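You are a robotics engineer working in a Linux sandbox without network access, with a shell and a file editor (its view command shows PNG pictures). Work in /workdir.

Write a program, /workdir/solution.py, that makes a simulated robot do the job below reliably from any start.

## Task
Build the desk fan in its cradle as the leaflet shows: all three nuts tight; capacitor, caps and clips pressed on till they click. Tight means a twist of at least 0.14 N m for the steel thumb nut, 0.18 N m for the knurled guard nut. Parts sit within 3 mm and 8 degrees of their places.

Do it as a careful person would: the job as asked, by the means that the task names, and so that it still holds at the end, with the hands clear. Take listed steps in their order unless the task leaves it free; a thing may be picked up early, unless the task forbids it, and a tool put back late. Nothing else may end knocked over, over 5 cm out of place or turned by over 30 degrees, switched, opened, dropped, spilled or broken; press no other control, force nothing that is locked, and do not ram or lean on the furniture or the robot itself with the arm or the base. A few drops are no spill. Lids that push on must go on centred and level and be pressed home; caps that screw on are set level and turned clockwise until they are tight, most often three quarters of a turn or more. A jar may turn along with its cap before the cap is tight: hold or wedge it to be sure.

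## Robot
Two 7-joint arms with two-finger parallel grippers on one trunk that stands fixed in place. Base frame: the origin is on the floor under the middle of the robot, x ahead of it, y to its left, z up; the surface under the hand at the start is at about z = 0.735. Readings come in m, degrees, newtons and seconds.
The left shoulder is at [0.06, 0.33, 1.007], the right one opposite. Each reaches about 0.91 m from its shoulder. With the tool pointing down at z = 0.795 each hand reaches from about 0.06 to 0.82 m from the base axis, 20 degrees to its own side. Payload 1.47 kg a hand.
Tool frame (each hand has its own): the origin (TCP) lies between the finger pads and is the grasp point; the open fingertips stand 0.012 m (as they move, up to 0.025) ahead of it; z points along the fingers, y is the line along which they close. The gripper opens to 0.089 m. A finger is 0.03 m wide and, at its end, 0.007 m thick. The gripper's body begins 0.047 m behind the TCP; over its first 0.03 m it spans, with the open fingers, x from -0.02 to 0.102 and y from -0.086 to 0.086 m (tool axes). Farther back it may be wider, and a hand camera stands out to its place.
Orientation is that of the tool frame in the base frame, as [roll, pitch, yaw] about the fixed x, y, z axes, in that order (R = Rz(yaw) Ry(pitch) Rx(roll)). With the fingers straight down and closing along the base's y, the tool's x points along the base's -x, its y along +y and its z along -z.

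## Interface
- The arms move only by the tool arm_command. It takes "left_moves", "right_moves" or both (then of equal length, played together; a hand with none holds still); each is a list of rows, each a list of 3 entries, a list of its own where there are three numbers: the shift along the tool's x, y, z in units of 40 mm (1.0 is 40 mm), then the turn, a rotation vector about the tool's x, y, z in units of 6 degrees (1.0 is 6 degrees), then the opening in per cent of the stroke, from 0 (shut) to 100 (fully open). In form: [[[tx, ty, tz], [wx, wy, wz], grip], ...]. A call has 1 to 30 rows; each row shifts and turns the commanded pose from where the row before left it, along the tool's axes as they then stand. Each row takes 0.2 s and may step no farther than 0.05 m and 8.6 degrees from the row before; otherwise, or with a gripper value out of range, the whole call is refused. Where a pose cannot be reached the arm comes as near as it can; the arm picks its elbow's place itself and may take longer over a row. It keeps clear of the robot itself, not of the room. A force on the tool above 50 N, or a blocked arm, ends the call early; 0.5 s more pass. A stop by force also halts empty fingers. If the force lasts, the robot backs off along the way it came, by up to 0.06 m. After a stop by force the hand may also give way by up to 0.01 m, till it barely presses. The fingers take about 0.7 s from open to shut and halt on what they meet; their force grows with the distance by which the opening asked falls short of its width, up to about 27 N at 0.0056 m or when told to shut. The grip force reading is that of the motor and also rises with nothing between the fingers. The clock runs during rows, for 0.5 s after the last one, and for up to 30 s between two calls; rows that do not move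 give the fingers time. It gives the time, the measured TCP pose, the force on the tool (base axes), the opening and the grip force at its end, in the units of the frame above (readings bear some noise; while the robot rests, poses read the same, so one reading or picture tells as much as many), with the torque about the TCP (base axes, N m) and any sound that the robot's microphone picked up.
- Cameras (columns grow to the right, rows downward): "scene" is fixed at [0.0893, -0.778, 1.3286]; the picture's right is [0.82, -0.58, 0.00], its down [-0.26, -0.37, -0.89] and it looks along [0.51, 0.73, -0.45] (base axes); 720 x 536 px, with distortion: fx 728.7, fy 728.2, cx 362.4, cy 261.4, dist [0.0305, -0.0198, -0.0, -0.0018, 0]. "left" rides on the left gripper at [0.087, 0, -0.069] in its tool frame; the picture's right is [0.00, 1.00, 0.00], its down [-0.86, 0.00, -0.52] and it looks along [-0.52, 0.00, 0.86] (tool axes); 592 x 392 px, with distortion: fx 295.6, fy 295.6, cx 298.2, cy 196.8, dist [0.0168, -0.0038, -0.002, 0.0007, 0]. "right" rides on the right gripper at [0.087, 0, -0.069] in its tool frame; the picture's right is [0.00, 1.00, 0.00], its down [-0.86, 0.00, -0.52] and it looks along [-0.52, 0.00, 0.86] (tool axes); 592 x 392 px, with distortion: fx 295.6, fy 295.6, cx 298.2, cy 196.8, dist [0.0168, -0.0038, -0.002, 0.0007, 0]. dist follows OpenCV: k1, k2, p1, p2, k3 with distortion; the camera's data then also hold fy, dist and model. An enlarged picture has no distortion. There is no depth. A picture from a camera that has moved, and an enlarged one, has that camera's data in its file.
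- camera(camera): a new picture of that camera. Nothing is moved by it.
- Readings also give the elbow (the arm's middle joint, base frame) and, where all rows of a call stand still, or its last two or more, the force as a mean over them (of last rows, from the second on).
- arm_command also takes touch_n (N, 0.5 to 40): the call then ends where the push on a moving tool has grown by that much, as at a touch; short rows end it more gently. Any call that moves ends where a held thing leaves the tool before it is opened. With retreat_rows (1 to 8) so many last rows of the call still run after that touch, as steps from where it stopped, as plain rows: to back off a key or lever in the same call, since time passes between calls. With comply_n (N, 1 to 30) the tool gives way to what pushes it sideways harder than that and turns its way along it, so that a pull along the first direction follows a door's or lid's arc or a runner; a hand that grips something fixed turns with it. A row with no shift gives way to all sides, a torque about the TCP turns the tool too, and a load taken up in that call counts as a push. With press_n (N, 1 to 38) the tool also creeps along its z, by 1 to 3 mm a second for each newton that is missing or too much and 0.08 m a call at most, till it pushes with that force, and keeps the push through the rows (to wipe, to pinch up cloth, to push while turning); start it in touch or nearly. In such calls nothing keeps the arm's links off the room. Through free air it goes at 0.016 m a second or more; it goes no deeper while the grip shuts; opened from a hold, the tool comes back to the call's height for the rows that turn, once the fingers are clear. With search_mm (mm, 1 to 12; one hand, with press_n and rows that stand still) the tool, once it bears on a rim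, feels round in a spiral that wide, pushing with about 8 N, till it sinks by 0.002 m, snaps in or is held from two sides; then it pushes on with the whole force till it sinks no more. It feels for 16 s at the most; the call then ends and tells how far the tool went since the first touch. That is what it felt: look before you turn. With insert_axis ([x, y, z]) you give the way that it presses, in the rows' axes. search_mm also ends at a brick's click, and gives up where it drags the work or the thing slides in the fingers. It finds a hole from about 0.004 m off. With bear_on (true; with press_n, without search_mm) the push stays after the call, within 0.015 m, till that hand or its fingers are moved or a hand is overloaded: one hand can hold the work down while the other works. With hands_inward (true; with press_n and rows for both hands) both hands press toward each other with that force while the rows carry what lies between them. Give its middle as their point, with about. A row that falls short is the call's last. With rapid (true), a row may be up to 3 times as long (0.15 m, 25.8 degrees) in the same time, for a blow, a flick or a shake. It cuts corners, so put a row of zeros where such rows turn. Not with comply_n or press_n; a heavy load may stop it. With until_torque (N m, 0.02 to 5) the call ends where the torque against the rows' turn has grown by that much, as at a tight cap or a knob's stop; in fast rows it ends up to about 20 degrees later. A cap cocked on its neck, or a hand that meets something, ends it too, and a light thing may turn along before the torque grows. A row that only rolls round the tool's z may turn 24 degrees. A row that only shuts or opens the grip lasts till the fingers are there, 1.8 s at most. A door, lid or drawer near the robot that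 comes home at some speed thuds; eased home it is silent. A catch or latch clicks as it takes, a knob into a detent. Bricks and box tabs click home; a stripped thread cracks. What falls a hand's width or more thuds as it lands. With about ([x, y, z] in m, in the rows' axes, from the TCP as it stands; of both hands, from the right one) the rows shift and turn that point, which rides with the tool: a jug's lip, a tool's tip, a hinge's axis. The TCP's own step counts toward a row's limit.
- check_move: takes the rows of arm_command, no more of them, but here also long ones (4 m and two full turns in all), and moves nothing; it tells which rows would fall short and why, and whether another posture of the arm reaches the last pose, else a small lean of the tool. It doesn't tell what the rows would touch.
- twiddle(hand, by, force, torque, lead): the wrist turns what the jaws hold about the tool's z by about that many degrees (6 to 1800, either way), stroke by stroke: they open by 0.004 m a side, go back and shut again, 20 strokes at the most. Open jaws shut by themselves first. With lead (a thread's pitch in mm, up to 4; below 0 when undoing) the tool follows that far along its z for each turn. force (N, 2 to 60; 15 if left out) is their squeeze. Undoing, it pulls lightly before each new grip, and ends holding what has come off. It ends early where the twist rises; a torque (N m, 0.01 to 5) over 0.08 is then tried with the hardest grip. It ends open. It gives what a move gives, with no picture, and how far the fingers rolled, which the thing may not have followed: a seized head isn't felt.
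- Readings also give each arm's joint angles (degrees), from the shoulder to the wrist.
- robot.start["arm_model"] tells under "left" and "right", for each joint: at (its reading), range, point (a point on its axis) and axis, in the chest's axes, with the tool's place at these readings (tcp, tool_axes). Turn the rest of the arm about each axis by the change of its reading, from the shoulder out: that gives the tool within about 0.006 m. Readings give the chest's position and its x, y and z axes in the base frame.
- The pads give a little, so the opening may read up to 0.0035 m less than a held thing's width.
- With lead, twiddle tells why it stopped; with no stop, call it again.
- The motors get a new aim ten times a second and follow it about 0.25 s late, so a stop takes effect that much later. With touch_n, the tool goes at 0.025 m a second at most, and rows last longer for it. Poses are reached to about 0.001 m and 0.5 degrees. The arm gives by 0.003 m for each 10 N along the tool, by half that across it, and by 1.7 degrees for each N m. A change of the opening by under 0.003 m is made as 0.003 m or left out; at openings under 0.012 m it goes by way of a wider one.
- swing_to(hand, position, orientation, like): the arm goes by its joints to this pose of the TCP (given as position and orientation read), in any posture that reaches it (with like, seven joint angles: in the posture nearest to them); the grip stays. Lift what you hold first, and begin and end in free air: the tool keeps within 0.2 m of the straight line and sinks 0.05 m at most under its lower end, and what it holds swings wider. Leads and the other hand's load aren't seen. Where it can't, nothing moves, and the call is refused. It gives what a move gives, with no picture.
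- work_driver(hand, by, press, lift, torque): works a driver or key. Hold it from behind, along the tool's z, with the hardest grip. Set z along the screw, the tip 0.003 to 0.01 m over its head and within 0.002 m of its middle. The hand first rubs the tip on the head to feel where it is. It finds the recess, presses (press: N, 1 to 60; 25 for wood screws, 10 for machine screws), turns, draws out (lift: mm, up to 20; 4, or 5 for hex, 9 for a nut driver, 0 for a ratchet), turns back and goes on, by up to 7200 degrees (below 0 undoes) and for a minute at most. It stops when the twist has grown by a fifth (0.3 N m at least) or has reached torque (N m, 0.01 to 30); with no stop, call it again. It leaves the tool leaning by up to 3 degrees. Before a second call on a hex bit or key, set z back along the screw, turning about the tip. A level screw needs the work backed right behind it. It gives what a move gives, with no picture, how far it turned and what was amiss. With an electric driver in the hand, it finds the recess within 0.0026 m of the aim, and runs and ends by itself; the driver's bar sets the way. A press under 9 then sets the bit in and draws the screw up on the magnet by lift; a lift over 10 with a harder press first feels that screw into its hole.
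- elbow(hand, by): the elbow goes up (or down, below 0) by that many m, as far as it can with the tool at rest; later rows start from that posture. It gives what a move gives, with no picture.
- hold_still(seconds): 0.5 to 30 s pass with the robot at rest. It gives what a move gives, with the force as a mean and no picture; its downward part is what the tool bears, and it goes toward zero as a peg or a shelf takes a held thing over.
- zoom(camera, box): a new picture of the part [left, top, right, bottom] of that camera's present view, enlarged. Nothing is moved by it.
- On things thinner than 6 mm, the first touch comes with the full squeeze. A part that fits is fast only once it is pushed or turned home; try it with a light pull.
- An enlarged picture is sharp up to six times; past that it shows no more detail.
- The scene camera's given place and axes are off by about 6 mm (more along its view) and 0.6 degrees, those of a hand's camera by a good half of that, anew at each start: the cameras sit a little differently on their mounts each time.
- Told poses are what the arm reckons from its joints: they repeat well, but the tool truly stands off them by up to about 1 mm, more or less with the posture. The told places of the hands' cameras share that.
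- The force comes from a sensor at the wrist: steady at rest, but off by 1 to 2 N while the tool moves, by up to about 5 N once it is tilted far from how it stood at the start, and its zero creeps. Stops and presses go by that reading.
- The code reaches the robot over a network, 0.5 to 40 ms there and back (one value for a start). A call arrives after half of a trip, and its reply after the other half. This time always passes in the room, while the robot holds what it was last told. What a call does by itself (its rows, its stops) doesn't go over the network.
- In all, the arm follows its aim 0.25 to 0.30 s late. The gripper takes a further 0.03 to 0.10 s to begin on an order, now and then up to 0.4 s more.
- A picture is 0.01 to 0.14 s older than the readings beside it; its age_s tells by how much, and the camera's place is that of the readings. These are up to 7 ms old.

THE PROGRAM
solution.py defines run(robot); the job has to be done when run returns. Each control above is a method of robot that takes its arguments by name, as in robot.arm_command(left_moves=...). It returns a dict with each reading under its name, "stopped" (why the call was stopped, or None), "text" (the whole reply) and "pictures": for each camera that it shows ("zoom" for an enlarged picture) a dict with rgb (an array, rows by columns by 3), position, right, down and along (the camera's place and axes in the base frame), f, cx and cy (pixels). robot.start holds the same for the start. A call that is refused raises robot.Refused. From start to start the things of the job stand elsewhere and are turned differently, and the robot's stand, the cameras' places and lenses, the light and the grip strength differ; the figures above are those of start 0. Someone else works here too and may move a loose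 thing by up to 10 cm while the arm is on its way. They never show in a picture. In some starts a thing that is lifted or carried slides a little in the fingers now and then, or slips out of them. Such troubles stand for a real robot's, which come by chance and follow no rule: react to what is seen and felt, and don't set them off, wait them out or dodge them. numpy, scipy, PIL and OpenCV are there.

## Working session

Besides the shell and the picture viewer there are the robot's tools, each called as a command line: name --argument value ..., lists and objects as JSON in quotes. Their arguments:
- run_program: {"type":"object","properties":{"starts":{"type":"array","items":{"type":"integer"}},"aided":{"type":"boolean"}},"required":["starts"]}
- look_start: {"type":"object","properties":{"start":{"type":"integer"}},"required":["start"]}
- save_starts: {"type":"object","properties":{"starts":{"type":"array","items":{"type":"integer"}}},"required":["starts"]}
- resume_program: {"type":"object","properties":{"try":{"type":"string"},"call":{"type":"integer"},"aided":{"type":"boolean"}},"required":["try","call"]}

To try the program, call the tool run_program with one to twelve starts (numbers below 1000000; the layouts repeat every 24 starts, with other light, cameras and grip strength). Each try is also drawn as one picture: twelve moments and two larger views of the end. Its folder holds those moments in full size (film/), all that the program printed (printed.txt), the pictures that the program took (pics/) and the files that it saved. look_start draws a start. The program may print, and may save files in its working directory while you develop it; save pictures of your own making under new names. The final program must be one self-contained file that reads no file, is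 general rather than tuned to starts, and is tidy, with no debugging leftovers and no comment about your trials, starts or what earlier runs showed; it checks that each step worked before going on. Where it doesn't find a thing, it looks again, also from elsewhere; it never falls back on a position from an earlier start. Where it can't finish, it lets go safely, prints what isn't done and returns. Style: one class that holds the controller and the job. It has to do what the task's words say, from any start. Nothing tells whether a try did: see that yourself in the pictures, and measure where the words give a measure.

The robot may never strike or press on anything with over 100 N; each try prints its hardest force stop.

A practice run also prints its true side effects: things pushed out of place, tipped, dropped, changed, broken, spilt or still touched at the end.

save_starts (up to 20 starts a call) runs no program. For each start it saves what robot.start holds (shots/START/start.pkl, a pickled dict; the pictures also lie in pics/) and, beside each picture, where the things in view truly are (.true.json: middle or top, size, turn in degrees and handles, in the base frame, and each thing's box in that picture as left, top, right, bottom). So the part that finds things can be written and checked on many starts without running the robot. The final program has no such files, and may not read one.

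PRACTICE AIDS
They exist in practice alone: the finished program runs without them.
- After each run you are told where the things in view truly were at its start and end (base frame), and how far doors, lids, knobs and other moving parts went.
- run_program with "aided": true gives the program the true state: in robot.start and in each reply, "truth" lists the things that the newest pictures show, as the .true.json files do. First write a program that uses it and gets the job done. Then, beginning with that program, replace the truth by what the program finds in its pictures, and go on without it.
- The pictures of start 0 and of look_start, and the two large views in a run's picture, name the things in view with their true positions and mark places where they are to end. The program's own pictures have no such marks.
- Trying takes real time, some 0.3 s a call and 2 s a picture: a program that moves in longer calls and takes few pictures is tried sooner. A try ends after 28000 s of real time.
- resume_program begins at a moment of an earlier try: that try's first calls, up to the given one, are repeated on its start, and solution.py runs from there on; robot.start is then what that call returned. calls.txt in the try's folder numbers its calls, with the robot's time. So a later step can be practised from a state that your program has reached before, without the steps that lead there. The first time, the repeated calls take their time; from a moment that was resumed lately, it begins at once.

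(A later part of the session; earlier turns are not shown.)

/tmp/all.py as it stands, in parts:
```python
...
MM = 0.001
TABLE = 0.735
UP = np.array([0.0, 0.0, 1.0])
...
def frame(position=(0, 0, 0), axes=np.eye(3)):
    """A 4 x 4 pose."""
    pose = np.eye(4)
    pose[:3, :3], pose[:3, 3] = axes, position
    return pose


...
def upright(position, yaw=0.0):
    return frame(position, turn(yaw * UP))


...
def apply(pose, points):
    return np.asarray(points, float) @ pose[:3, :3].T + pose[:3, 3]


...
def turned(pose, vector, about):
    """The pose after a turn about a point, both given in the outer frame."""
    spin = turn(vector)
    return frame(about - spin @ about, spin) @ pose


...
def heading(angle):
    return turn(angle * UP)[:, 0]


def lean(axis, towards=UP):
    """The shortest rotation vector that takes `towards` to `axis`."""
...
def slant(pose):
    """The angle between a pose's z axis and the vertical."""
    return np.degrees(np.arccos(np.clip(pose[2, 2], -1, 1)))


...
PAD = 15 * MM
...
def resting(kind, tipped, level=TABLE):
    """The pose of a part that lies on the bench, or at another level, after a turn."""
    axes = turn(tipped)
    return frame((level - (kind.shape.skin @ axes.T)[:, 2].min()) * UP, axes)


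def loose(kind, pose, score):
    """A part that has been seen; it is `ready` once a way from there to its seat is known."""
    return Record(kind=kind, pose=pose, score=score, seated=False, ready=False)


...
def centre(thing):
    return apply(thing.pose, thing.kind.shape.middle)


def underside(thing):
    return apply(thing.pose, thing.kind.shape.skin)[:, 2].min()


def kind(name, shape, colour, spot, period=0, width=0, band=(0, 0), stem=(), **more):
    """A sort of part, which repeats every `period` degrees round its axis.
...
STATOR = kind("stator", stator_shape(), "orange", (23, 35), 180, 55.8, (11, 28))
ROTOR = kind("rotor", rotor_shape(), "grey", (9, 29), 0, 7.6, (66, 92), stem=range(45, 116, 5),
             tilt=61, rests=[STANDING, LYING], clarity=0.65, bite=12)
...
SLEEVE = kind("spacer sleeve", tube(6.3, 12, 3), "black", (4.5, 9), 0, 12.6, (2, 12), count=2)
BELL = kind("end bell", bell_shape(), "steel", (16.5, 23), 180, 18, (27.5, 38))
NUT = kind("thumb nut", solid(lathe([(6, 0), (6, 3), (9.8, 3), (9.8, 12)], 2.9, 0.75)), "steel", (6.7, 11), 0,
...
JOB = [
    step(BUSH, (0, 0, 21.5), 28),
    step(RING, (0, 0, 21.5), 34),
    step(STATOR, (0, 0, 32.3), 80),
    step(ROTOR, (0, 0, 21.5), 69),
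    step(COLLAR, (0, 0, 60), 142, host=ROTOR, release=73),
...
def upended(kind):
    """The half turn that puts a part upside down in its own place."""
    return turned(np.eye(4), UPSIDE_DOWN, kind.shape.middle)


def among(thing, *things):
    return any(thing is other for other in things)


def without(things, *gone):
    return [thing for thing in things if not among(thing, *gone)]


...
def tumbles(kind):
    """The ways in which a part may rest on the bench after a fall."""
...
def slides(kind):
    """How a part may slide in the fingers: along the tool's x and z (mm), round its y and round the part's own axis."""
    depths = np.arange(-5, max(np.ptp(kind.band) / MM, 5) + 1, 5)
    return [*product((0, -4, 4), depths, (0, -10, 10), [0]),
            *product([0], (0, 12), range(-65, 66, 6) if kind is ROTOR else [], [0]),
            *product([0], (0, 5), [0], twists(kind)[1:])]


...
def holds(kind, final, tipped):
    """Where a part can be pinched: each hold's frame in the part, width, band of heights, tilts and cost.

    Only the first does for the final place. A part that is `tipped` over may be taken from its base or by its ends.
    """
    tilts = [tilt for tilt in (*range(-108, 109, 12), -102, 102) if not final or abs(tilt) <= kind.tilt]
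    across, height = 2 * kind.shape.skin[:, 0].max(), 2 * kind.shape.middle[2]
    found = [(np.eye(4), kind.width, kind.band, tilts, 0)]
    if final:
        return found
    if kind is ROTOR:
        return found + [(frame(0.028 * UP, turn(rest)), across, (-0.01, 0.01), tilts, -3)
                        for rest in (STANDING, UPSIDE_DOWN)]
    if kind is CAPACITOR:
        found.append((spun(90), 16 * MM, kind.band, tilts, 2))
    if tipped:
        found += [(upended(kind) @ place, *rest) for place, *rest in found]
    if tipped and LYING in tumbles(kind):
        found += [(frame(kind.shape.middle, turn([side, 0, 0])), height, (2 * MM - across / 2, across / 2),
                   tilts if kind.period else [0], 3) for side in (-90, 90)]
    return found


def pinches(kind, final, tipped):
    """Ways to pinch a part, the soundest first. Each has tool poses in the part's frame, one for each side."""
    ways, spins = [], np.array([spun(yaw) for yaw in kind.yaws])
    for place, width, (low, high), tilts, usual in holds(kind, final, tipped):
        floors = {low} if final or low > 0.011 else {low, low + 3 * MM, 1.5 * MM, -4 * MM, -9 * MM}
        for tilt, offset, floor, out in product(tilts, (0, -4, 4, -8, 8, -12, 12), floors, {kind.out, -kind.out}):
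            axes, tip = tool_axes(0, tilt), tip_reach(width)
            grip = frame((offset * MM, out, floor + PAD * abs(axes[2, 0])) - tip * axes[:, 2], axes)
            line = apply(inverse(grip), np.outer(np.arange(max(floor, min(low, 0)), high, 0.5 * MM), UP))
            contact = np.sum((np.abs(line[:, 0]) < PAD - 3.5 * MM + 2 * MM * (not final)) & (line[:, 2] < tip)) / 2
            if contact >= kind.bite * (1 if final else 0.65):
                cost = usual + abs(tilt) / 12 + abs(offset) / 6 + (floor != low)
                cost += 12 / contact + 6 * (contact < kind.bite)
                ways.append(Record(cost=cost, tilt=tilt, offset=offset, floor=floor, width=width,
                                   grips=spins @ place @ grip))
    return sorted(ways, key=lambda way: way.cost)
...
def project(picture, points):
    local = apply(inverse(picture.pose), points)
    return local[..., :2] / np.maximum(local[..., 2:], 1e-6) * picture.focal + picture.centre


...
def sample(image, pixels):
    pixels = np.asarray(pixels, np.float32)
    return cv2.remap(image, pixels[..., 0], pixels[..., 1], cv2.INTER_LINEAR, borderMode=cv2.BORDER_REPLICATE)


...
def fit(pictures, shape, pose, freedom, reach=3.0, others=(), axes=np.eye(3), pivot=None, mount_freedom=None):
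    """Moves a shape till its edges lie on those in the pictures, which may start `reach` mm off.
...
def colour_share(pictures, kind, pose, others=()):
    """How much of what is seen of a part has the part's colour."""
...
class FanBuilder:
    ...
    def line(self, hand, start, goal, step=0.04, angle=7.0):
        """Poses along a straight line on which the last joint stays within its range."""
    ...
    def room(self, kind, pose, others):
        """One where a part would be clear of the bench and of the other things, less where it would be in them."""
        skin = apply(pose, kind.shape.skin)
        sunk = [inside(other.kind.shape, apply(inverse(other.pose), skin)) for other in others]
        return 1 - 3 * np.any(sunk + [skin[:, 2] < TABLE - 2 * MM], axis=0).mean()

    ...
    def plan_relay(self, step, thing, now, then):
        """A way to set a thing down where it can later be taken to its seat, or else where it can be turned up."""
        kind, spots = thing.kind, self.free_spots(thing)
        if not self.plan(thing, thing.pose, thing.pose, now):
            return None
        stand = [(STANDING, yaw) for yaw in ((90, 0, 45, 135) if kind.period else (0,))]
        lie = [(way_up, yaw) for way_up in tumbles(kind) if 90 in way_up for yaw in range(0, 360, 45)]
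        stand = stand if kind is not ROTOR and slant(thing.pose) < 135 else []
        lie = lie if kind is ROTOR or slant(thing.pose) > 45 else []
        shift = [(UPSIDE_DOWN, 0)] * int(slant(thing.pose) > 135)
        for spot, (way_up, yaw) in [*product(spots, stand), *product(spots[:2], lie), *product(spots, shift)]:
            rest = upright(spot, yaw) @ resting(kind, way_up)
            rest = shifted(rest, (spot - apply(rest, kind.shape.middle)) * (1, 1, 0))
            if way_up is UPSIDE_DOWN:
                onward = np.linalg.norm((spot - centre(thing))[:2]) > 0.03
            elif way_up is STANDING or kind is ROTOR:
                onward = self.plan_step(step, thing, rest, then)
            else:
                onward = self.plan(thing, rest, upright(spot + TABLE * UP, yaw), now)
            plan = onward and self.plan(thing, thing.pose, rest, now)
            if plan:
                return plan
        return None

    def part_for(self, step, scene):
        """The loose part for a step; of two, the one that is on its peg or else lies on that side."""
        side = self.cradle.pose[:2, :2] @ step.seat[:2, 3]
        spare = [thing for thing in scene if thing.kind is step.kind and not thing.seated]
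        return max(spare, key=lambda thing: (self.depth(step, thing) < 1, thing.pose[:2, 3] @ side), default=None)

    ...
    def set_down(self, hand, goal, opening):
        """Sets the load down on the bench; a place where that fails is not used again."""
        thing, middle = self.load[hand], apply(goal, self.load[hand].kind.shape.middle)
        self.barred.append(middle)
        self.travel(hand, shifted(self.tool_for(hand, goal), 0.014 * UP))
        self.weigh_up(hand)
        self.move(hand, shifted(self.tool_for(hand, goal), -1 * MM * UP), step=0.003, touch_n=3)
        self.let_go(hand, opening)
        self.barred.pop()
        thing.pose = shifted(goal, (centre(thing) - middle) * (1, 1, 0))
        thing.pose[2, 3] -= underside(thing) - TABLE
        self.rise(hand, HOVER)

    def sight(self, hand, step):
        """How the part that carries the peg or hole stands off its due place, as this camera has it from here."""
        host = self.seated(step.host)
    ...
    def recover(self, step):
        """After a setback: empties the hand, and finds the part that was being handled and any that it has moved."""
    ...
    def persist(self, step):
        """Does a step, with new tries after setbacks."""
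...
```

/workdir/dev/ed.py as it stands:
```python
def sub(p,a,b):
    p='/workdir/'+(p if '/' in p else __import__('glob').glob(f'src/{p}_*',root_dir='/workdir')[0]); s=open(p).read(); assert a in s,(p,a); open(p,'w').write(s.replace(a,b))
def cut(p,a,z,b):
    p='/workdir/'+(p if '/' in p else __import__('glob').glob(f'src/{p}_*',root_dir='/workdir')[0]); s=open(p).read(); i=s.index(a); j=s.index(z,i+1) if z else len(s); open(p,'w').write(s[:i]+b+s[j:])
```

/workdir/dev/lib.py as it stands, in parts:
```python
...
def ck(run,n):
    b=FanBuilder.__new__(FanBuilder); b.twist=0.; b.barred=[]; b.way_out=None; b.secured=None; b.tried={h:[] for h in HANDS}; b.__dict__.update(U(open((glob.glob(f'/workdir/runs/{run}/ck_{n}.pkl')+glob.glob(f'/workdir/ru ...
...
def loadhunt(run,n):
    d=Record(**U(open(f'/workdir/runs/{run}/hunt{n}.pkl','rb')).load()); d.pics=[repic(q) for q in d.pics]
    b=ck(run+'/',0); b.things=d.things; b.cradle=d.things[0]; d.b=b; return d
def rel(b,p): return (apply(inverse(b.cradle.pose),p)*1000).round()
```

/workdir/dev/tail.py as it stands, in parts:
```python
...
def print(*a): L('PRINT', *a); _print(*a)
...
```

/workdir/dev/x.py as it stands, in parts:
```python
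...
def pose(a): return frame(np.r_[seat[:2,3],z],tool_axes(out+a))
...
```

```bash
cd /workdir; cat > /tmp/t74c.py <<'E'
exec(open('/workdir/dev/lib.py').read())
for n in (3,4,6,9,12):
    d=loadhunt('033_start74',n); b=d.b
    for th in d.out[:2]:
        others=b.others(th)
        print(n,round(th.score,2), rel(b,centre(th)), round(slant(th.pose)), 'room',round(b.room(BELL,th.pose,others),2),'sup',[round(fit([p],BELL.shape,th.pose,[1,1,1,1,1,1],1.5,others)[1],2) for p in d.pics],round(fit(d.pics,BELL.shape,th.pose,[1,1,1,1,1,1],1.5,others)[1],2),'col',[round(colour_share([p],BELL,th.pose,others),2) for p in d.pics])
d=loadhunt('033_start74',4); th=d.out[0]
for p in d.pics:
    u=project(p,apply(th.pose,BELL.trace)); hsv=cv2.cvtColor(sample(p.rgb,u[None])/256,cv2.COLOR_RGB2HSV)[0]; print(np.percentile(hsv,[20,50,80],axis=0).T.round(2).tolist())
E
OMP_NUM_THREADS=1 python3 /tmp/t74c.py; grep -h "hunt.* end bell 5\|RETRIEVE end bell" runs/0[12]*/log.txt runs/03[012]*/log.txt | cut -c1-140 | head -30
```

```text
3 0.33 [-121.  100.   20.] 114 room 1.0 sup [np.float64(0.32), np.float64(0.56), np.float64(0.42), np.float64(0.4), np.float64(0.31)] 0.37 col [np.float64(0.67), np.float64(0.67), np.float64(0.54), np.float64(0.46), np.float64(0.5)]
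3 0.19 [ 1.  0. 88.] 2 room 0.93 sup [np.float64(0.22), np.float64(0.19), np.float64(0.22), np.float64(0.28), np.float64(0.22)] 0.21 col [np.float64(0.07), np.float64(0.09), np.float64(0.23), np.float64(0.0), np.float64(0.0)]
4 0.3 [-120.  100.   21.] 113 room 1.0 sup [np.float64(0.35), np.float64(0.35), np.float64(0.42), np.float64(0.42), np.float64(0.38)] 0.37 col [np.float64(0.38), np.float64(0.5), np.float64(0.42), np.float64(0.67), np.float64(0.67)]
6 0.2 [-0. -0. 36.] 0 room 0.58 sup [np.float64(0.42), np.float64(0.33), np.float64(0.28), np.float64(0.39), np.float64(0.5)] 0.38 col [np.float64(0.0), np.float64(0.0), np.float64(0.0), np.float64(0.0), np.float64(0.0)]
6 0.09 [  4. -17. 149.] 62 room 0.95 sup [np.float64(0.08), np.float64(0.11), np.float64(0.21), np.float64(0.08), np.float64(0.1)] 0.11 col [np.float64(0.21), np.float64(0.38), np.float64(0.29), np.float64(0.08), np.float64(0.46)]
9 0.33 [-120.  100.   21.] 112 room 1.0 sup [np.float64(0.37), np.float64(0.53), np.float64(0.45), np.float64(0.35), np.float64(0.37)] 0.41 col [np.float64(0.83), np.float64(0.67), np.float64(0.33), np.float64(0.5), np.float64(0.92)]
9 0.12 [-89.  30. 125.] 134 room 1.0 sup [np.float64(0.24), np.float64(0.27), np.float64(0.16), np.float64(0.04), np.float64(0.1)] 0.14 col [np.float64(0.9), np.float64(0.0), np.float64(0.62), np.float64(0.0), np.float64(0.09)]
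12 0.18 [ 1. -2. 36.] 0 room 0.55 sup [np.float64(0.11), np.float64(0.39), np.float64(0.21), np.float64(0.31), np.float64(0.35)] 0.27 col [np.float64(0.0), np.float64(0.78), np.float64(0.25), np.float64(1.0), np.float64(0.0)]
12 0.12 [  7.  -4. 177.] 103 room 1.0 sup [np.float64(0.1), np.float64(0.18), np.float64(0.12), np.float64(0.23), np.float64(0.11)] 0.14 col [np.float64(0.31), np.float64(0.58), np.float64(0.12), np.float64(0.67), np.float64(0.53)]
[[41.96, 45.46, 70.65], [0.12, 0.22, 0.23], [0.46, 0.49, 0.5]]
[[70.85, 86.32, 98.45], [0.06, 0.13, 0.18], [0.2, 0.4, 0.57]]
[[80.26, 89.54, 99.49], [0.1, 0.16, 0.23], [0.2, 0.29, 0.43]]
[[58.19, 73.33, 90.57], [0.09, 0.15, 0.17], [0.27, 0.44, 0.6]]
[[46.47, 52.2, 80.37], [0.09, 0.2, 0.23], [0.36, 0.45, 0.47]]
  hunt52 end bell 5 11s 0.27 [-353.   42.   37.] s25; 0.23 [-426.  126.   20.] s0; 0.14 [-434.   16.   20.] s0
  hunt53 end bell 5 13s 0.14 [-281.  131.    6.] s48; 0.06 [-355.   41.   20.] s0
  hunt54 end bell 5 16s 0.10 [-428.  121.   19.] s129
  hunt56 end bell 5 18s 0.49 [-297.  126.   21.] s0; 0.08 [-420.  128.   19.] s0
  RETRIEVE end bell (array([-297.,  126.,   21.]), 0, 0.49) TRUE (array([-297.,  127.,   20.]), 0, -100.0)
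  hunt9 end bell 5 18s 0.24 [-14.   2. 175.] s128; 0.19 [ 1.  0. 90.] s1; 0.14 [ 71. 130.  20.] s0
  hunt10 end bell 5 21s 0.22 [ 1. -0. 85.] s1; 0.10 [ -6. -21. 173.] s119; 0.08 [-47. -55.  36.] s0
  hunt12 end bell 5 22s 0.27 [ 56. 159.  20.] s128
  hunt13 end bell 5 19s 0.21 [-0. -0. 36.] s0; -0.07 [-62.  36.  -2.] s100
  RETRIEVE end bell None TRUE (array([ 57., 159.,  19.]), 129, -156.0)
  hunt17 end bell 5 16s 0.38 [ 56. 159.  20.] s129; 0.12 [14. 47. 35.] s0; 0.12 [ -5.  62. 131.] s47
  hunt18 end bell 5 24s 0.34 [ 56. 159.  20.] s128
  hunt20 end bell 5 22s 0.21 [-0. -0. 36.] s0; -0.05 [-66.  39.  -2.] s87
  RETRIEVE end bell (array([ 56., 159.,  20.]), 128, 0.34) TRUE (array([ 57., 159.,  19.]), 129, -156.0)
  hunt23 end bell 5 16s 0.30 [-3. 29. 94.] s25; 0.12 [ 65. 146.  20.] s0
  hunt24 end bell 5 29s 0.17 [ 1.  0. 90.] s3; 0.08 [-34.   7. 159.] s27
  hunt26 end bell 5 25s 0.33 [ 56. 159.  20.] s128
  hunt27 end bell 5 23s 0.21 [-0. -0. 36.] s0; 0.09 [-17.  -1. 147.] s62
  RETRIEVE end bell (array([ 56., 159.,  20.]), 128, 0.33) TRUE (array([ 57., 159.,  19.]), 129, -156.0)
  hunt30 end bell 5 19s 0.13 [12. 48. 35.] s0; 0.12 [ 65. 147.  20.] s0; 0.12 [ -2.  67. 125.] s28
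  hunt32 end bell 5 27s 0.31 [ 56. 159.  19.] s130
  hunt33 end bell 5 21s 0.21 [-0. -0. 36.] s0; -0.06 [-62.  36.  -1.] s99
  hunt35 end bell 5 22s 0.18 [ 358. -112.   21.] s0
  RETRIEVE end bell (array([ 56., 159.,  19.]), 130, 0.31) TRUE (array([ 57., 159.,  19.]), 129, -156.0)
  hunt36 end bell 5 12s 0.20 [  1.   0. 125.] s3; 0.14 [ 81.  25. 127.] s79; 0.12 [ 4. 19. 36.] s0
  hunt37 end bell 5 22s 0.23 [ 0. -0. 36.] s0; 0.10 [-16.  -2. 116.] s90; -0.16 [-30.  60.  -6.] s85
  hunt39 end bell 5 24s 0.32 [ 56. 159.  19.] s130
  hunt40 end bell 5 22s 0.20 [-0. -0. 36.] s0; 0.09 [-33.  -1. 148.] s50
  RETRIEVE end bell (array([ 56., 159.,  19.]), 130, 0.32) TRUE (array([ 57., 159.,  19.]), 129, -156.0)
  hunt43 end bell 5 15s 0.34 [-14.  32.  95.] s23; 0.12 [ 65. 147.  20.] s0
```

```bash
cd /workdir; sed -n 120,200p dev/tail.py; sed -n 20,105p src/a_head.py; grep -n "checkpoint 7" runs/033_start74/log.txt; sed -n 330,338p runs/033_start74/calls.txt | cut -c1-150
```

```text
            self.aim[hand] = before; self.load[hand] = None; _play(self, hand, [shifted(before, 0.01 * UP)]); load.pose = before @ load.held
            raise RuntimeError(f'the {load.kind.name} was dropped on purpose')
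    return _play(self, hand, rows, **options)
FanBuilder.play = _pl
_print = print
def print(*a): L('PRINT', *a); _print(*a)
_take = FanBuilder.take
def _t(self, thing, o):
    L(' take', thing.kind.name, centre(thing) * 1000, (o.hand, round(float(o.cost), 1), o.way.tilt, o.way.offset, float(o.way.floor * 1000), 'open', round(o.opening * 1000), 'az', round(attitude(thing.pose @ o.grip)[1]), round(attitude(o.goal @ o.grip)[1])))
    return _take(self, thing, o)
FanBuilder.take = _t
_persist = FanBuilder.persist
def _p(self, step):
    i = next(k for k, s in enumerate(JOB) if s is step)
    if i < _cfg.get('first', 0) or i >= _cfg.get('last', 99): return
    if not _cfg.get('ck') and i == 0: checkpoint(self, 0)
    L('STEP', i, step.kind.name, 'clock', self.reading['clock'], 'real', round(time.time() - _t0))
    try: _persist(self, step)
    except RuntimeError as e:
        if not _cfg.get('skip') or among(step.kind, STATOR, ROTOR, BELL): raise
        L('SKIPPED', e); self.empty_hand(); t = self.part_for(step, self.things)
        if t: self.things = [o for o in self.things if o is not t]
        self.things.append(Record(kind=step.kind, pose=self.cradle.pose @ step.seat, seated=True)); self.errand = None
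    checkpoint(self, i + 1)
FanBuilder.persist = _p
def run(robot):
    global _cfg, _t0
    cfg = _cfg = _CFG; _t0 = time.time()
    if cfg.get('ck'):
        d = U(open(cfg['ck'], 'rb')).load(); b = FanBuilder.__new__(FanBuilder); n = d.pop('n'); b.setbacks = (RuntimeError, ValueError, robot.Refused); b.secured = b.way_out = None; b.tried = {h: [] for h in HANDS}; b.twist = 0.0; b.barred = []; b.__dict__.update(d); b.robot = Spy(robot, n); b.tool = {}; b.note(robot.start if 'left_position' in robot.start else b.reading)
        b.get_bearings = lambda: b.__dict__.pop('get_bearings')
    else: b = FanBuilder(Spy(robot))
    _B[0] = b
    try:
        if cfg.get('extra'): exec(open(cfg['extra']).read(), dict(globals(), b=b))
        else: b.build()
    except Exception:
        L(traceback.format_exc()); _print(traceback.format_exc()[-300:])
    L('END clock', b.reading['clock'], 'real', round(time.time() - _t0))


# ---------------------------------------------------------------- frames

def frame(position=(0, 0, 0), axes=np.eye(3)):
    """A 4 x 4 pose."""
    pose = np.eye(4)
    pose[:3, :3], pose[:3, 3] = axes, position
    return pose


def turn(vector):
    """The matrix of a rotation vector in degrees."""
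    return Rotation.from_rotvec(vector, degrees=True).as_matrix()


def rotation_vector(axes):
    return Rotation.from_matrix(axes[:3, :3]).as_rotvec(degrees=True)


def upright(position, yaw=0.0):
    return frame(position, turn(yaw * UP))


def spun(yaw):
    return upright((0, 0, 0), yaw)


def inverse(pose):
    return frame(-pose[:3, 3] @ pose[:3, :3], pose[:3, :3].T)


def apply(pose, points):
    return np.asarray(points, float) @ pose[:3, :3].T + pose[:3, 3]


def shifted(pose, by):
    pose = pose.copy()
    pose[..., :3, 3] += by
    return pose


def turned(pose, vector, about):
    """The pose after a turn about a point, both given in the outer frame."""
    spin = turn(vector)
    return frame(about - spin @ about, spin) @ pose


def difference(start, end):
    """The shift (mm) and the turn (degrees) from one pose to another."""
    return np.r_[(end - start)[:3, 3] / MM, rotation_vector(end @ inverse(start))]


def nearest_between(start, end, pose):
    """The pose nearest to a given one on the straight way through two others."""
    way = difference(start, end)
    way *= way @ difference(start, pose) / max(way @ way, 1e-9)
    return frame(start[:3, 3] + way[:3] * MM, turn(way[3:]) @ start[:3, :3])


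def wrap(angle, period=360.0):
    return (angle + period / 2) % period - period / 2


def bearing(vector):
    return np.degrees(np.arctan2(vector[..., 1], vector[..., 0]))


def heading(angle):
    return turn(angle * UP)[:, 0]


def lean(axis, towards=UP):
    """The shortest rotation vector that takes `towards` to `axis`."""
    normal = np.cross(towards, axis)
    size = np.linalg.norm(normal)
    if size < 1e-9:
        return np.zeros(3) if axis @ towards > 0 else np.array([180.0, 0, 0])
    return normal / size * np.degrees(np.arctan2(size, axis @ towards))


def slant(pose):
    """The angle between a pose's z axis and the vertical."""
    return np.degrees(np.arccos(np.clip(pose[2, 2], -1, 1)))


333:== checkpoint 7 call 322
330 619.4 s arm_command
331 620.7 s arm_command
332 620.8 s zoom
333 623.8 s arm_command
334 625.4 s arm_command
335 631.4 s arm_command
336 631.4 s zoom
337 632.4 s arm_command
338 633.5 s swing_to
```

```bash
cd /workdir; cat > /tmp/e.py <<'E'
exec(open('/workdir/dev/ed.py').read())
sub('d','''    if tipped:
        found += [(upended(kind) @ place, *rest) for place, *rest in found]
''','''    if tipped and kind is STATOR:
        found.append((frame(0.031 * UP), 50.8 * MM, (-3 * MM, 3 * MM), tilts, 0))
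    if tipped:
        found += [(upended(kind) @ place, *rest) for place, *rest in found]
    if tipped and kind is BELL:
        found.append((frame(0.0225 * UP), 39.2 * MM, (-1.5 * MM, 1.5 * MM), tilts, -8))
''')
sub('d','''            contact = np.sum((np.abs(line[:, 0]) < PAD - 3.5 * MM + 2 * MM * (not final)) & (line[:, 2] < tip)) / 2
            if contact >= kind.bite * (1 if final else 0.65):
                cost = usual + abs(tilt) / 12 + abs(offset) / 6 + (floor != low)
                cost += 12 / contact + 6 * (contact < kind.bite)
''','''            line = line[(np.abs(line[:, 0]) < PAD - 3.5 * MM + 2 * MM * (not final)) & (line[:, 2] < tip)]
            contact = len(line) / 2
            if contact >= kind.bite * (1 if final else 0.65):
                cost = usual + abs(tilt) / 12 + abs(offset) / 6 + (floor != low)
                cost += 12 / contact + 6 * (contact < kind.bite) + 4 * (line[:, 2].min() > tip - 2.5 * MM)
''')
sub('d','if kind is ROTOR else [], [0]),','if among(kind, ROTOR, BELL, STATOR) else [], [0]),')
sub('d','180, 18, (27.5, 38))','180, 18, (27.5, 38), clarity=0.85)')
sub('h','''        lie = [(way_up, yaw) for way_up in tumbles(kind) if 90 in way_up for yaw in range(0, 360, 45)]
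''','''        leaning = lean(UP, thing.pose[2, :3]) * 36 / max(slant(thing.pose), 36)
        lie = list(product([way_up for way_up in tumbles(kind) if 90 in way_up] or [leaning], range(0, 360, 45)))
''')
sub('h','''        """A way to set a thing down where it can later be taken to its seat, or else where it can be turned up."""
''','''        """A way to set a thing down where it can later be taken to its seat, or else where it can be turned up.

        A fallen part with a wide base may be let go still leaning, as it then settles on that base.
        """
''')
sub('i','''        thing.pose[2, 3] -= underside(thing) - TABLE
''','''        thing.pose[2, 3] -= underside(thing) - TABLE
        if slant(goal) < 45:
            skin = apply(thing.pose, thing.kind.shape.skin)
            thing.pose = turned(thing.pose, -lean(goal[:3, 2]), skin[skin[:, 2].argmin()])
''')
E
python3 /tmp/e.py; cat > /tmp/t74d.py <<'E'
exec(open('/workdir/dev/lib.py').read())
d=loadhunt('033_start74',4); b=d.b; th=d.out[0]; b.things=ck('033_start74/',7).things; b.things=[t for t in b.things if t.kind is not BELL]+[th]; b.working='right'
def tryit(th,step):
    t0=time.time(); p=b.plan_relay(step,th,b.things,b.things)
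    print(th.kind.name,round(slant(th.pose)),'slope',round(np.degrees(np.arcsin(th.pose[2,0]))),rel(b,centre(th)),f'{time.time()-t0:.0f}s',p and (p.hand,round(p.cost,1),p.way.tilt,p.way.offset,p.way.floor*1e3,p.way.width*1e3,'goal',round(slant(p.goal)),'leans',round(180-slant(th.pose@p.grip)),round(180-slant(p.goal@p.grip)),(p.grip[:3,3]*1e3).round()),flush=True)
tryit(th,JOB[7])
base=th.pose.copy()
for yaw in (90,180,270):
    th.pose=turned(base,yaw*UP,centre(th)); tryit(th,JOB[7])
for yaw in (0,90,180,270):
    th.pose=upright(np.r_[base[:2,3],0],yaw)@resting(BELL,129*heading(35)); tryit(th,JOB[7])
st=loose(STATOR,None,1); b.things=without(b.things,th)+[st]
b.things=[t for t in b.things if not t.seated or t is b.cradle]
for yaw in (0,90,180,270):
    st.pose=upright(np.r_[base[:2,3]-(0.03,0.03),0],yaw)@resting(STATOR,90*heading(24)); tryit(st,JOB[2])
E
OMP_NUM_THREADS=1 python3 /tmp/t74d.py
```

```text
end bell 113 slope -9 [-120.  100.   21.] 5s ('left', np.float64(13.1), 84, -4, -9.000000000000002, 39.2, 'goal', 36, 'leans', 31, 49, array([ 0., 20., 31.]))
end bell 113 slope -9 [-120.  100.   21.] 5s ('right', np.float64(10.9), -96, 4, np.float64(27.5), 18.000000000000004, 'goal', 36, 'leans', 19, 61, array([ 0., 21., 40.]))
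end bell 113 slope -9 [-120.  100.   21.] 4s ('right', np.float64(10.8), 84, -4, -9.000000000000002, 39.2, 'goal', 36, 'leans', 31, 49, array([ 0., 20., 31.]))
end bell 113 slope -9 [-120.  100.   21.] 5s ('right', np.float64(10.8), -96, 4, np.float64(27.5), 18.000000000000004, 'goal', 36, 'leans', 19, 61, array([ 0., 21., 40.]))
end bell 129 slope -26 [-143.  106.   19.] 5s ('right', np.float64(15.6), -96, 0, -9.000000000000002, 39.2, 'goal', 36, 'leans', 34, 61, array([-17.,  17.,  26.]))
end bell 129 slope -26 [-121.  102.   19.] 9s None
end bell 129 slope -26 [-118.  124.   19.] 4s ('right', np.float64(15.6), -96, 0, -9.000000000000002, 39.2, 'goal', 36, 'leans', 34, 61, array([-17.,  17.,  26.]))
end bell 129 slope -26 [-139.  127.   19.] 4s ('right', np.float64(16.5), -96, 0, -9.000000000000002, 39.2, 'goal', 36, 'leans', 33, 60, array([-12.,  21.,  26.]))
stator 90 slope -24 [-176.  138.   28.] 5s ('right', np.float64(9.2), -48, 8, -4.0, 50.8, 'goal', 0, 'leans', 42, 48, array([-4.,  8., 53.]))
stator 90 slope -24 [-153.  129.   28.] 4s ('right', np.float64(10.0), -60, 8, -4.0, 50.8, 'goal', 0, 'leans', 31, 60, array([-6., 10., 51.]))
stator 90 slope -24 [-143.  152.   28.] 5s ('right', np.float64(9.2), -48, 8, -4.0, 50.8, 'goal', 0, 'leans', 42, 48, array([-4.,  8., 53.]))
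stator 90 slope -24 [-167.  162.   28.] 5s ('right', np.float64(9.0), 48, -8, -4.0, 50.8, 'goal', 0, 'leans', 42, 48, array([-4.,  8., 53.]))
```

```bash
cd /workdir; cat > /tmp/x74.py <<'E'
b.aim=dict(b.tool); b.opening['right']=0.0
th=b.part_for(JOB[7],b.things); th.pose=upright(b.tool['right'][:3,3]-0.05*UP); b.errand=th
b.recover(JOB[7]); b.persist(JOB[7])
E
dev/mk 8 033_start74 7 /tmp/x74.py
```

```text
['== checkpoint 7 call 322']
```

resume_program --try "033_start74" --call 333

```text
start 74: the program ran to its end; ended at 1121 s after 183 calls; force stops 0; side effects: none; picture: runs/034_start74/film.png
truly, at the start (base frame, m): bronze bush middle [0.651, -0.057, 0.741], turned -98.0 degrees; oil wick ring middle [0.523, -0.015, 0.739], turned -96.0 degrees; motor stator middle [0.443, 0.062, 0.753], turned 78.0 degrees; motor rotor middle [0.566, -0.021, 0.795], turned -117.0 degrees; thrust collar middle [0.701, -0.122, 0.74], turned -30.0 degrees; spacer sleeve middle [0.445, -0.024, 0.741], turned 170.0 degrees; spacer sleeve middle [0.594, -0.068, 0.741], turned -114.0 degrees; motor end bell middle [0.469, -0.217, 0.754], turned 25.0 degrees; rear fan guard middle [0.75, 0.312, 0.757], turned -91.0 degrees; fan propeller middle [0.455, 0.325, 0.744], turned -59.0 degrees; front fan guard middle [0.736, -0.256, 0.754], turned -6.0 degrees; steel thumb nut middle [0.513, -0.301, 0.741], turned 113.0 degrees; steel thumb nut middle [0.377, -0.327, 0.741], turned 69.0 degrees; motor capacitor middle [0.799, 0.168, 0.743], turned -138.0 degrees; knurled guard nut middle [0.582, 0.29, 0.74], turned -24.0 degrees; spinner cap middle [0.767, 0.04, 0.742], turned 55.0 degrees
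truly, at the end (base frame, m): bronze bush middle [0.64, 0.043, 0.762], turned -165.0 degrees; oil wick ring middle [0.64, 0.043, 0.76], turned -48.0 degrees; motor stator middle [0.641, 0.043, 0.785], turned 90.0 degrees; motor rotor middle [0.641, 0.043, 0.817], turned -117.0 degrees; spacer sleeve middle [0.64, 0.091, 0.801], turned 139.0 degrees; spacer sleeve middle [0.64, -0.004, 0.801], turned -94.0 degrees; motor end bell middle [0.641, 0.043, 0.826], turned 90.0 degrees; rear fan guard middle [0.75, 0.312, 0.757], turned -91.0 degrees; fan propeller middle [0.455, 0.325, 0.744], turned -59.0 degrees; front fan guard middle [0.736, -0.256, 0.754], turned -6.0 degrees; steel thumb nut middle [0.513, -0.301, 0.741], turned 113.0 degrees; steel thumb nut middle [0.377, -0.327, 0.741], turned 69.0 degrees; motor capacitor middle [0.39, 0.182, 0.748], turned 0.0 degrees; knurled guard nut middle [0.582, 0.29, 0.74], turned -24.0 degrees; spinner cap middle [0.37, -0.06, 0.742], turned 10.0 degrees; rim clip middle [0.555, 0.188, 0.743], turned -173.0 degrees
Setback: the end bell did not stay as it was set down.

    checkpoint(self, i + 1)
    ~~~~~~~~~~^^^^^^^^^^^^^
  File "solution.py", line 1936, in checkpoint
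    P(open(f'ck_{name}.pkl', 'wb')).dump(d); L(f'== checkpoint {name} call {b.robot.n}')
    ~~~~~~~~~~~~~~~~~~~~~~~~~~~~~~~~~~~~^^^
AttributeError: Can't get local object 'run.<locals>.<lambda>'
```

```bash
cd /workdir; grep -v "^    #" runs/034_start74/log.txt | cut -c1-200 | head -60; grep -A22 "take end bell \[" runs/034_start74/log.txt | head -30 | cut -c1-170
```

```text
  hunt1 end bell 5 22s 0.38 [-121.  101.   20.] s114; 0.22 [ 1. -0. 88.] s2; 0.18 [-46. -49. 144.] s29
  hunt2 end bell 5 25s 0.34 [-120.  100.   22.] s113
  hunt3 end bell 5 35s 0.24 [-0. -0. 36.] s0; 0.12 [  7. -17. 136.] s106
  hunt4 end bell 16 21s 0.26 [-0. -1. 89.] s4
  hunt5 end bell 16 8s 0.36 [ 1. -2. 89.] s4; 0.22 [-126. -212.   45.] s107
  hunt6 end bell 1 6s 
  RETRIEVE end bell (array([-120.,  100.,   22.]), 113, 0.34) TRUE {}
STEP 7 end bell clock 926.20 real 290
  plan_relay 4s end bell (array([ 488.1, -128.6]), 36)
 take end bell [541.3 -78.2 756.6] ('left', 13.1, 84, -4, -9.000000000000002, 'open', 49, 'az', -145, 94)
  fit1 take end bell sup 0.36 col 0.58 d [ 0.3  0.1 -0. ] [ 0.  -0.   0.1] at [-130.   114.6   29.2] slant 113.03
  fit2 take end bell sup 0.34 col 0.62 d [0. 0. 0.] [ 0. -0. -0.] at [-129.9  114.6   29.2] slant 113.03
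  fit3 weigh_up end bell sup 0.36 col 0.29 d [ 0.   0.6 -0.1] [-0.2 -0.5 -0.2] at [-129.8  115.1   48.6] slant 112.47
  fit4 weigh_up end bell sup 0.48 col 0.17 d [-0.1 -0.1  0.1] [-0.   0.2  0. ] at [-170.6  153.1   30.3] slant 36.33
  fit5 relay end bell sup 0.12 col 0.67 d [ 0.2 -1.1 -0. ] [-0.  -0.  -1.1] at [-166.1  153.3   -0. ] slant 0.00
PRINT Setback: the end bell did not stay as it was set down.
  hunt7 end bell 5 20s 0.57 [-181.  149.   20.] s0
  hunt8 end bell 5 31s 0.55 [-181.  149.   21.] s0
  RETRIEVE end bell (array([-181.,  149.,   21.]), 0, 0.55) TRUE {}
 take end bell [ 492.2 -139.4  755.9] ('left', 2.3, 0, 0, 27.5, 'open', 28, 'az', -89, 0)
  fit6 take end bell sup 0.49 col 1.00 d [ 0.3 -0.8 -0.1] [-0.   0.   0.3] at [-181.8  148.8    1.2] slant 0.00
  fit7 take end bell sup 0.45 col 0.17 d [ 0.1  0.1 -0.1] [-0.  0. -0.] at [-181.7  148.8    1.1] slant 0.00
  fit8 weigh_up end bell sup 0.51 col 0.00 d [-0.2  0.3 -0.1] [-0.1  0.2 -0.1] at [-181.1  148.1   20.7] slant 0.21
  fit9 weigh_up end bell sup 0.51 col 0.00 d [-0.1 -0.   0.1] [ 0.1  0.1 -0.1] at [  0.3  -0.  157.1] slant 0.36
  fit10 sight rotor sup 0.62 col 0.89 d [ 0.3 -0.2 -0.1] [0.1 0.2 0. ] at [-0.2 -0.3 21.4] slant 0.22
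  insert 13s height 72.12
  fit11 fit_part end bell sup 0.53 col 1.00 d [ 1.  -0.3  0.4] [ 0.1  0.2 -0. ] at [-0.3 -1.  72.7] slant 0.23
Traceback (most recent call last):
  File "solution.py", line 2057, in run
    if cfg.get('extra'): exec(open(cfg['extra']).read(), dict(globals(), b=b))
                         ~~~~^^^^^^^^^^^^^^^^^^^^^^^^^^^^^^^^^^^^^^^^^^^^^^^^^
  File "<string>", line 3, in <module>
  File "solution.py", line 2046, in _p
    checkpoint(self, i + 1)
    ~~~~~~~~~~^^^^^^^^^^^^^
  File "solution.py", line 1936, in checkpoint
    P(open(f'ck_{name}.pkl', 'wb')).dump(d); L(f'== checkpoint {name} call {b.robot.n}')
    ~~~~~~~~~~~~~~~~~~~~~~~~~~~~~~~~~~~~^^^
AttributeError: Can't get local object 'run.<locals>.<lambda>'

END clock 1121.30 real 485
 take end bell [541.3 -78.2 756.6] ('left', 13.1, 84, -4, -9.000000000000002, 'open', 49, 'az', -145, 94)
    #439 arm_c r 30  t 942.50 [ 427.  -491.9 1055.7] F [-0.1, 0.9, 0.3] T -0.01 az 1 j3 4 w 88.90 0.00  
    #440 arm_c r 3  t 943.70 [ 400.4 -519.1 1059.4] F [0.3, 1.1, 0.0] T 0.00 az 0 j3 1 w 88.90 0.00  
    #441 swing r 0  t 944.50 [ 400.1 -520.1 1059.4] F [-0.2, 0.9, -0.1] T -0.01 az 0 j3 1 w 88.90 0.00  
    #442 arm_c l 30  t 952.10 [535.5   7.4 861.8] F [0.4, -0.2, -0.7] T -0.04 az -128 j3 25 w 69.70 0.10  
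    #443 arm_c l 4  t 953.50 [553.7 -63.9 833. ] F [0.2, 0.1, -0.8] T -0.03 az -148 j3 29 w 69.70 0.10  
    #444 arm_c l 1 {'touch_n': 10} t 955.20 [553.7 -63.6 825.1] F [0.0, 0.2, -0.6] T 0.00 az -148 j3 29 w 69.70 0.00  
  fit1 take end bell sup 0.36 col 0.58 d [ 0.3  0.1 -0. ] [ 0.  -0.   0.1] at [-130.   114.6   29.2] slant 113.03
    #446 arm_c l 4 {'touch_n': 10} t 957.40 [554.7 -64.4 788.3] F [0.1, -0.1, -0.8] T -0.03 az -148 j3 28 w 49.70 0.10  
    #447 arm_c l 4 {'touch_n': 6} t 958.80 [554.1 -63.6 770.1] F [0.2, -0.3, -0.7] T -0.05 az -148 j3 28 w 49.70 0.00  
  fit2 take end bell sup 0.34 col 0.62 d [0. 0. 0.] [ 0. -0. -0.] at [-129.9  114.6   29.2] slant 113.03
    #449 arm_c l 1  t 960.40 [554.1 -63.6 770.3] F [0.3, -0.1, -0.7] T -0.05 az -148 j3 28 w 39.30 27.80  
    #450 arm_c l 4  t 961.80 [553.8 -63.6 790.2] F [0.1, -0.1, -1.6] T -0.03 az -148 j3 28 w 39.30 28.50  
  fit3 weigh_up end bell sup 0.36 col 0.29 d [ 0.   0.6 -0.1] [-0.2 -0.5 -0.2] at [-129.8  115.1   48.6] slant 112.47
    #452 arm_c l 30  t 972.60 [ 509.  -110.5  818.9] F [0.1, 0.4, -2.2] T -0.03 az 19 j3 15 w 39.30 27.40  
    #453 arm_c l 11  t 975.80 [ 491.6 -129.   808.1] F [0.4, 0.0, -2.1] T -0.07 az 98 j3 15 w 39.30 27.30  
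    #454 arm_c l 1 {'touch_n': 10} t 976.60 [ 491.7 -129.   801.8] F [0.9, 0.1, -1.8] T -0.11 az 98 j3 15 w 39.30 27.60  
  fit4 weigh_up end bell sup 0.48 col 0.17 d [-0.1 -0.1  0.1] [-0.   0.2  0. ] at [-170.6  153.1   30.3] slant 36.33
    #456 arm_c l 6 {'touch_n': 3} t 978.50 [ 492.2 -128.5  788. ] F [0.3, 0.5, 0.6] T -0.11 az 98 j3 16 w 39.30 27.40  
    #457 arm_c l 1  t 979.40 [ 492.2 -128.3  786.6] F [0.3, -0.2, -1.2] T -0.05 az 98 j3 16 w 49.10 0.10  
    #458 arm_c l 5  t 981.00 [ 491.8 -128.1  841.7] F [0.6, 0.1, -1.2] T -0.09 az 98 j3 15 w 49.10 0.10  
  fit5 relay end bell sup 0.12 col 0.67 d [ 0.2 -1.1 -0. ] [-0.  -0.  -1.1] at [-166.1  153.3   -0. ] slant 0.00
PRINT Setback: the end bell did not stay as it was set down.
--
 take end bell [ 492.2 -139.4  755.9] ('left', 2.3, 0, 0, 27.5, 'open', 28, 'az', -89, 0)
    #485 arm_c r 28  t 1091.20 [ 399.6 -519.2 1058.7] F [0.5, 1.2, 0.4] T -0.01 az 0 j3 -2 w 88.90 0.10  
    #486 swing r 0  t 1092.00 [ 400.4 -519.7 1060.3] F [0.1, 0.9, 0.2] T -0.01 az 0 j3 1 w 88.90 0.00  
    #487 arm_c l 30  t 1099.00 [476.7 -24.9 885.8] F [-0.2, 0.3, 0.0] T -0.02 az -73 j3 35 w 48.40 0.00  
    #488 arm_c l 6  t 1100.80 [ 493.4 -137.4  848.8] F [0.0, 0.4, -0.2] T -0.01 az -88 j3 33 w 48.40 0.00  
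    #489 arm_c l 1 {'touch_n': 10} t 1101.60 [ 492.6 -137.7  842.4] F [-0.2, 0.2, -0.1] T -0.02 az -89 j3 33 w 48.40 0.00  
```

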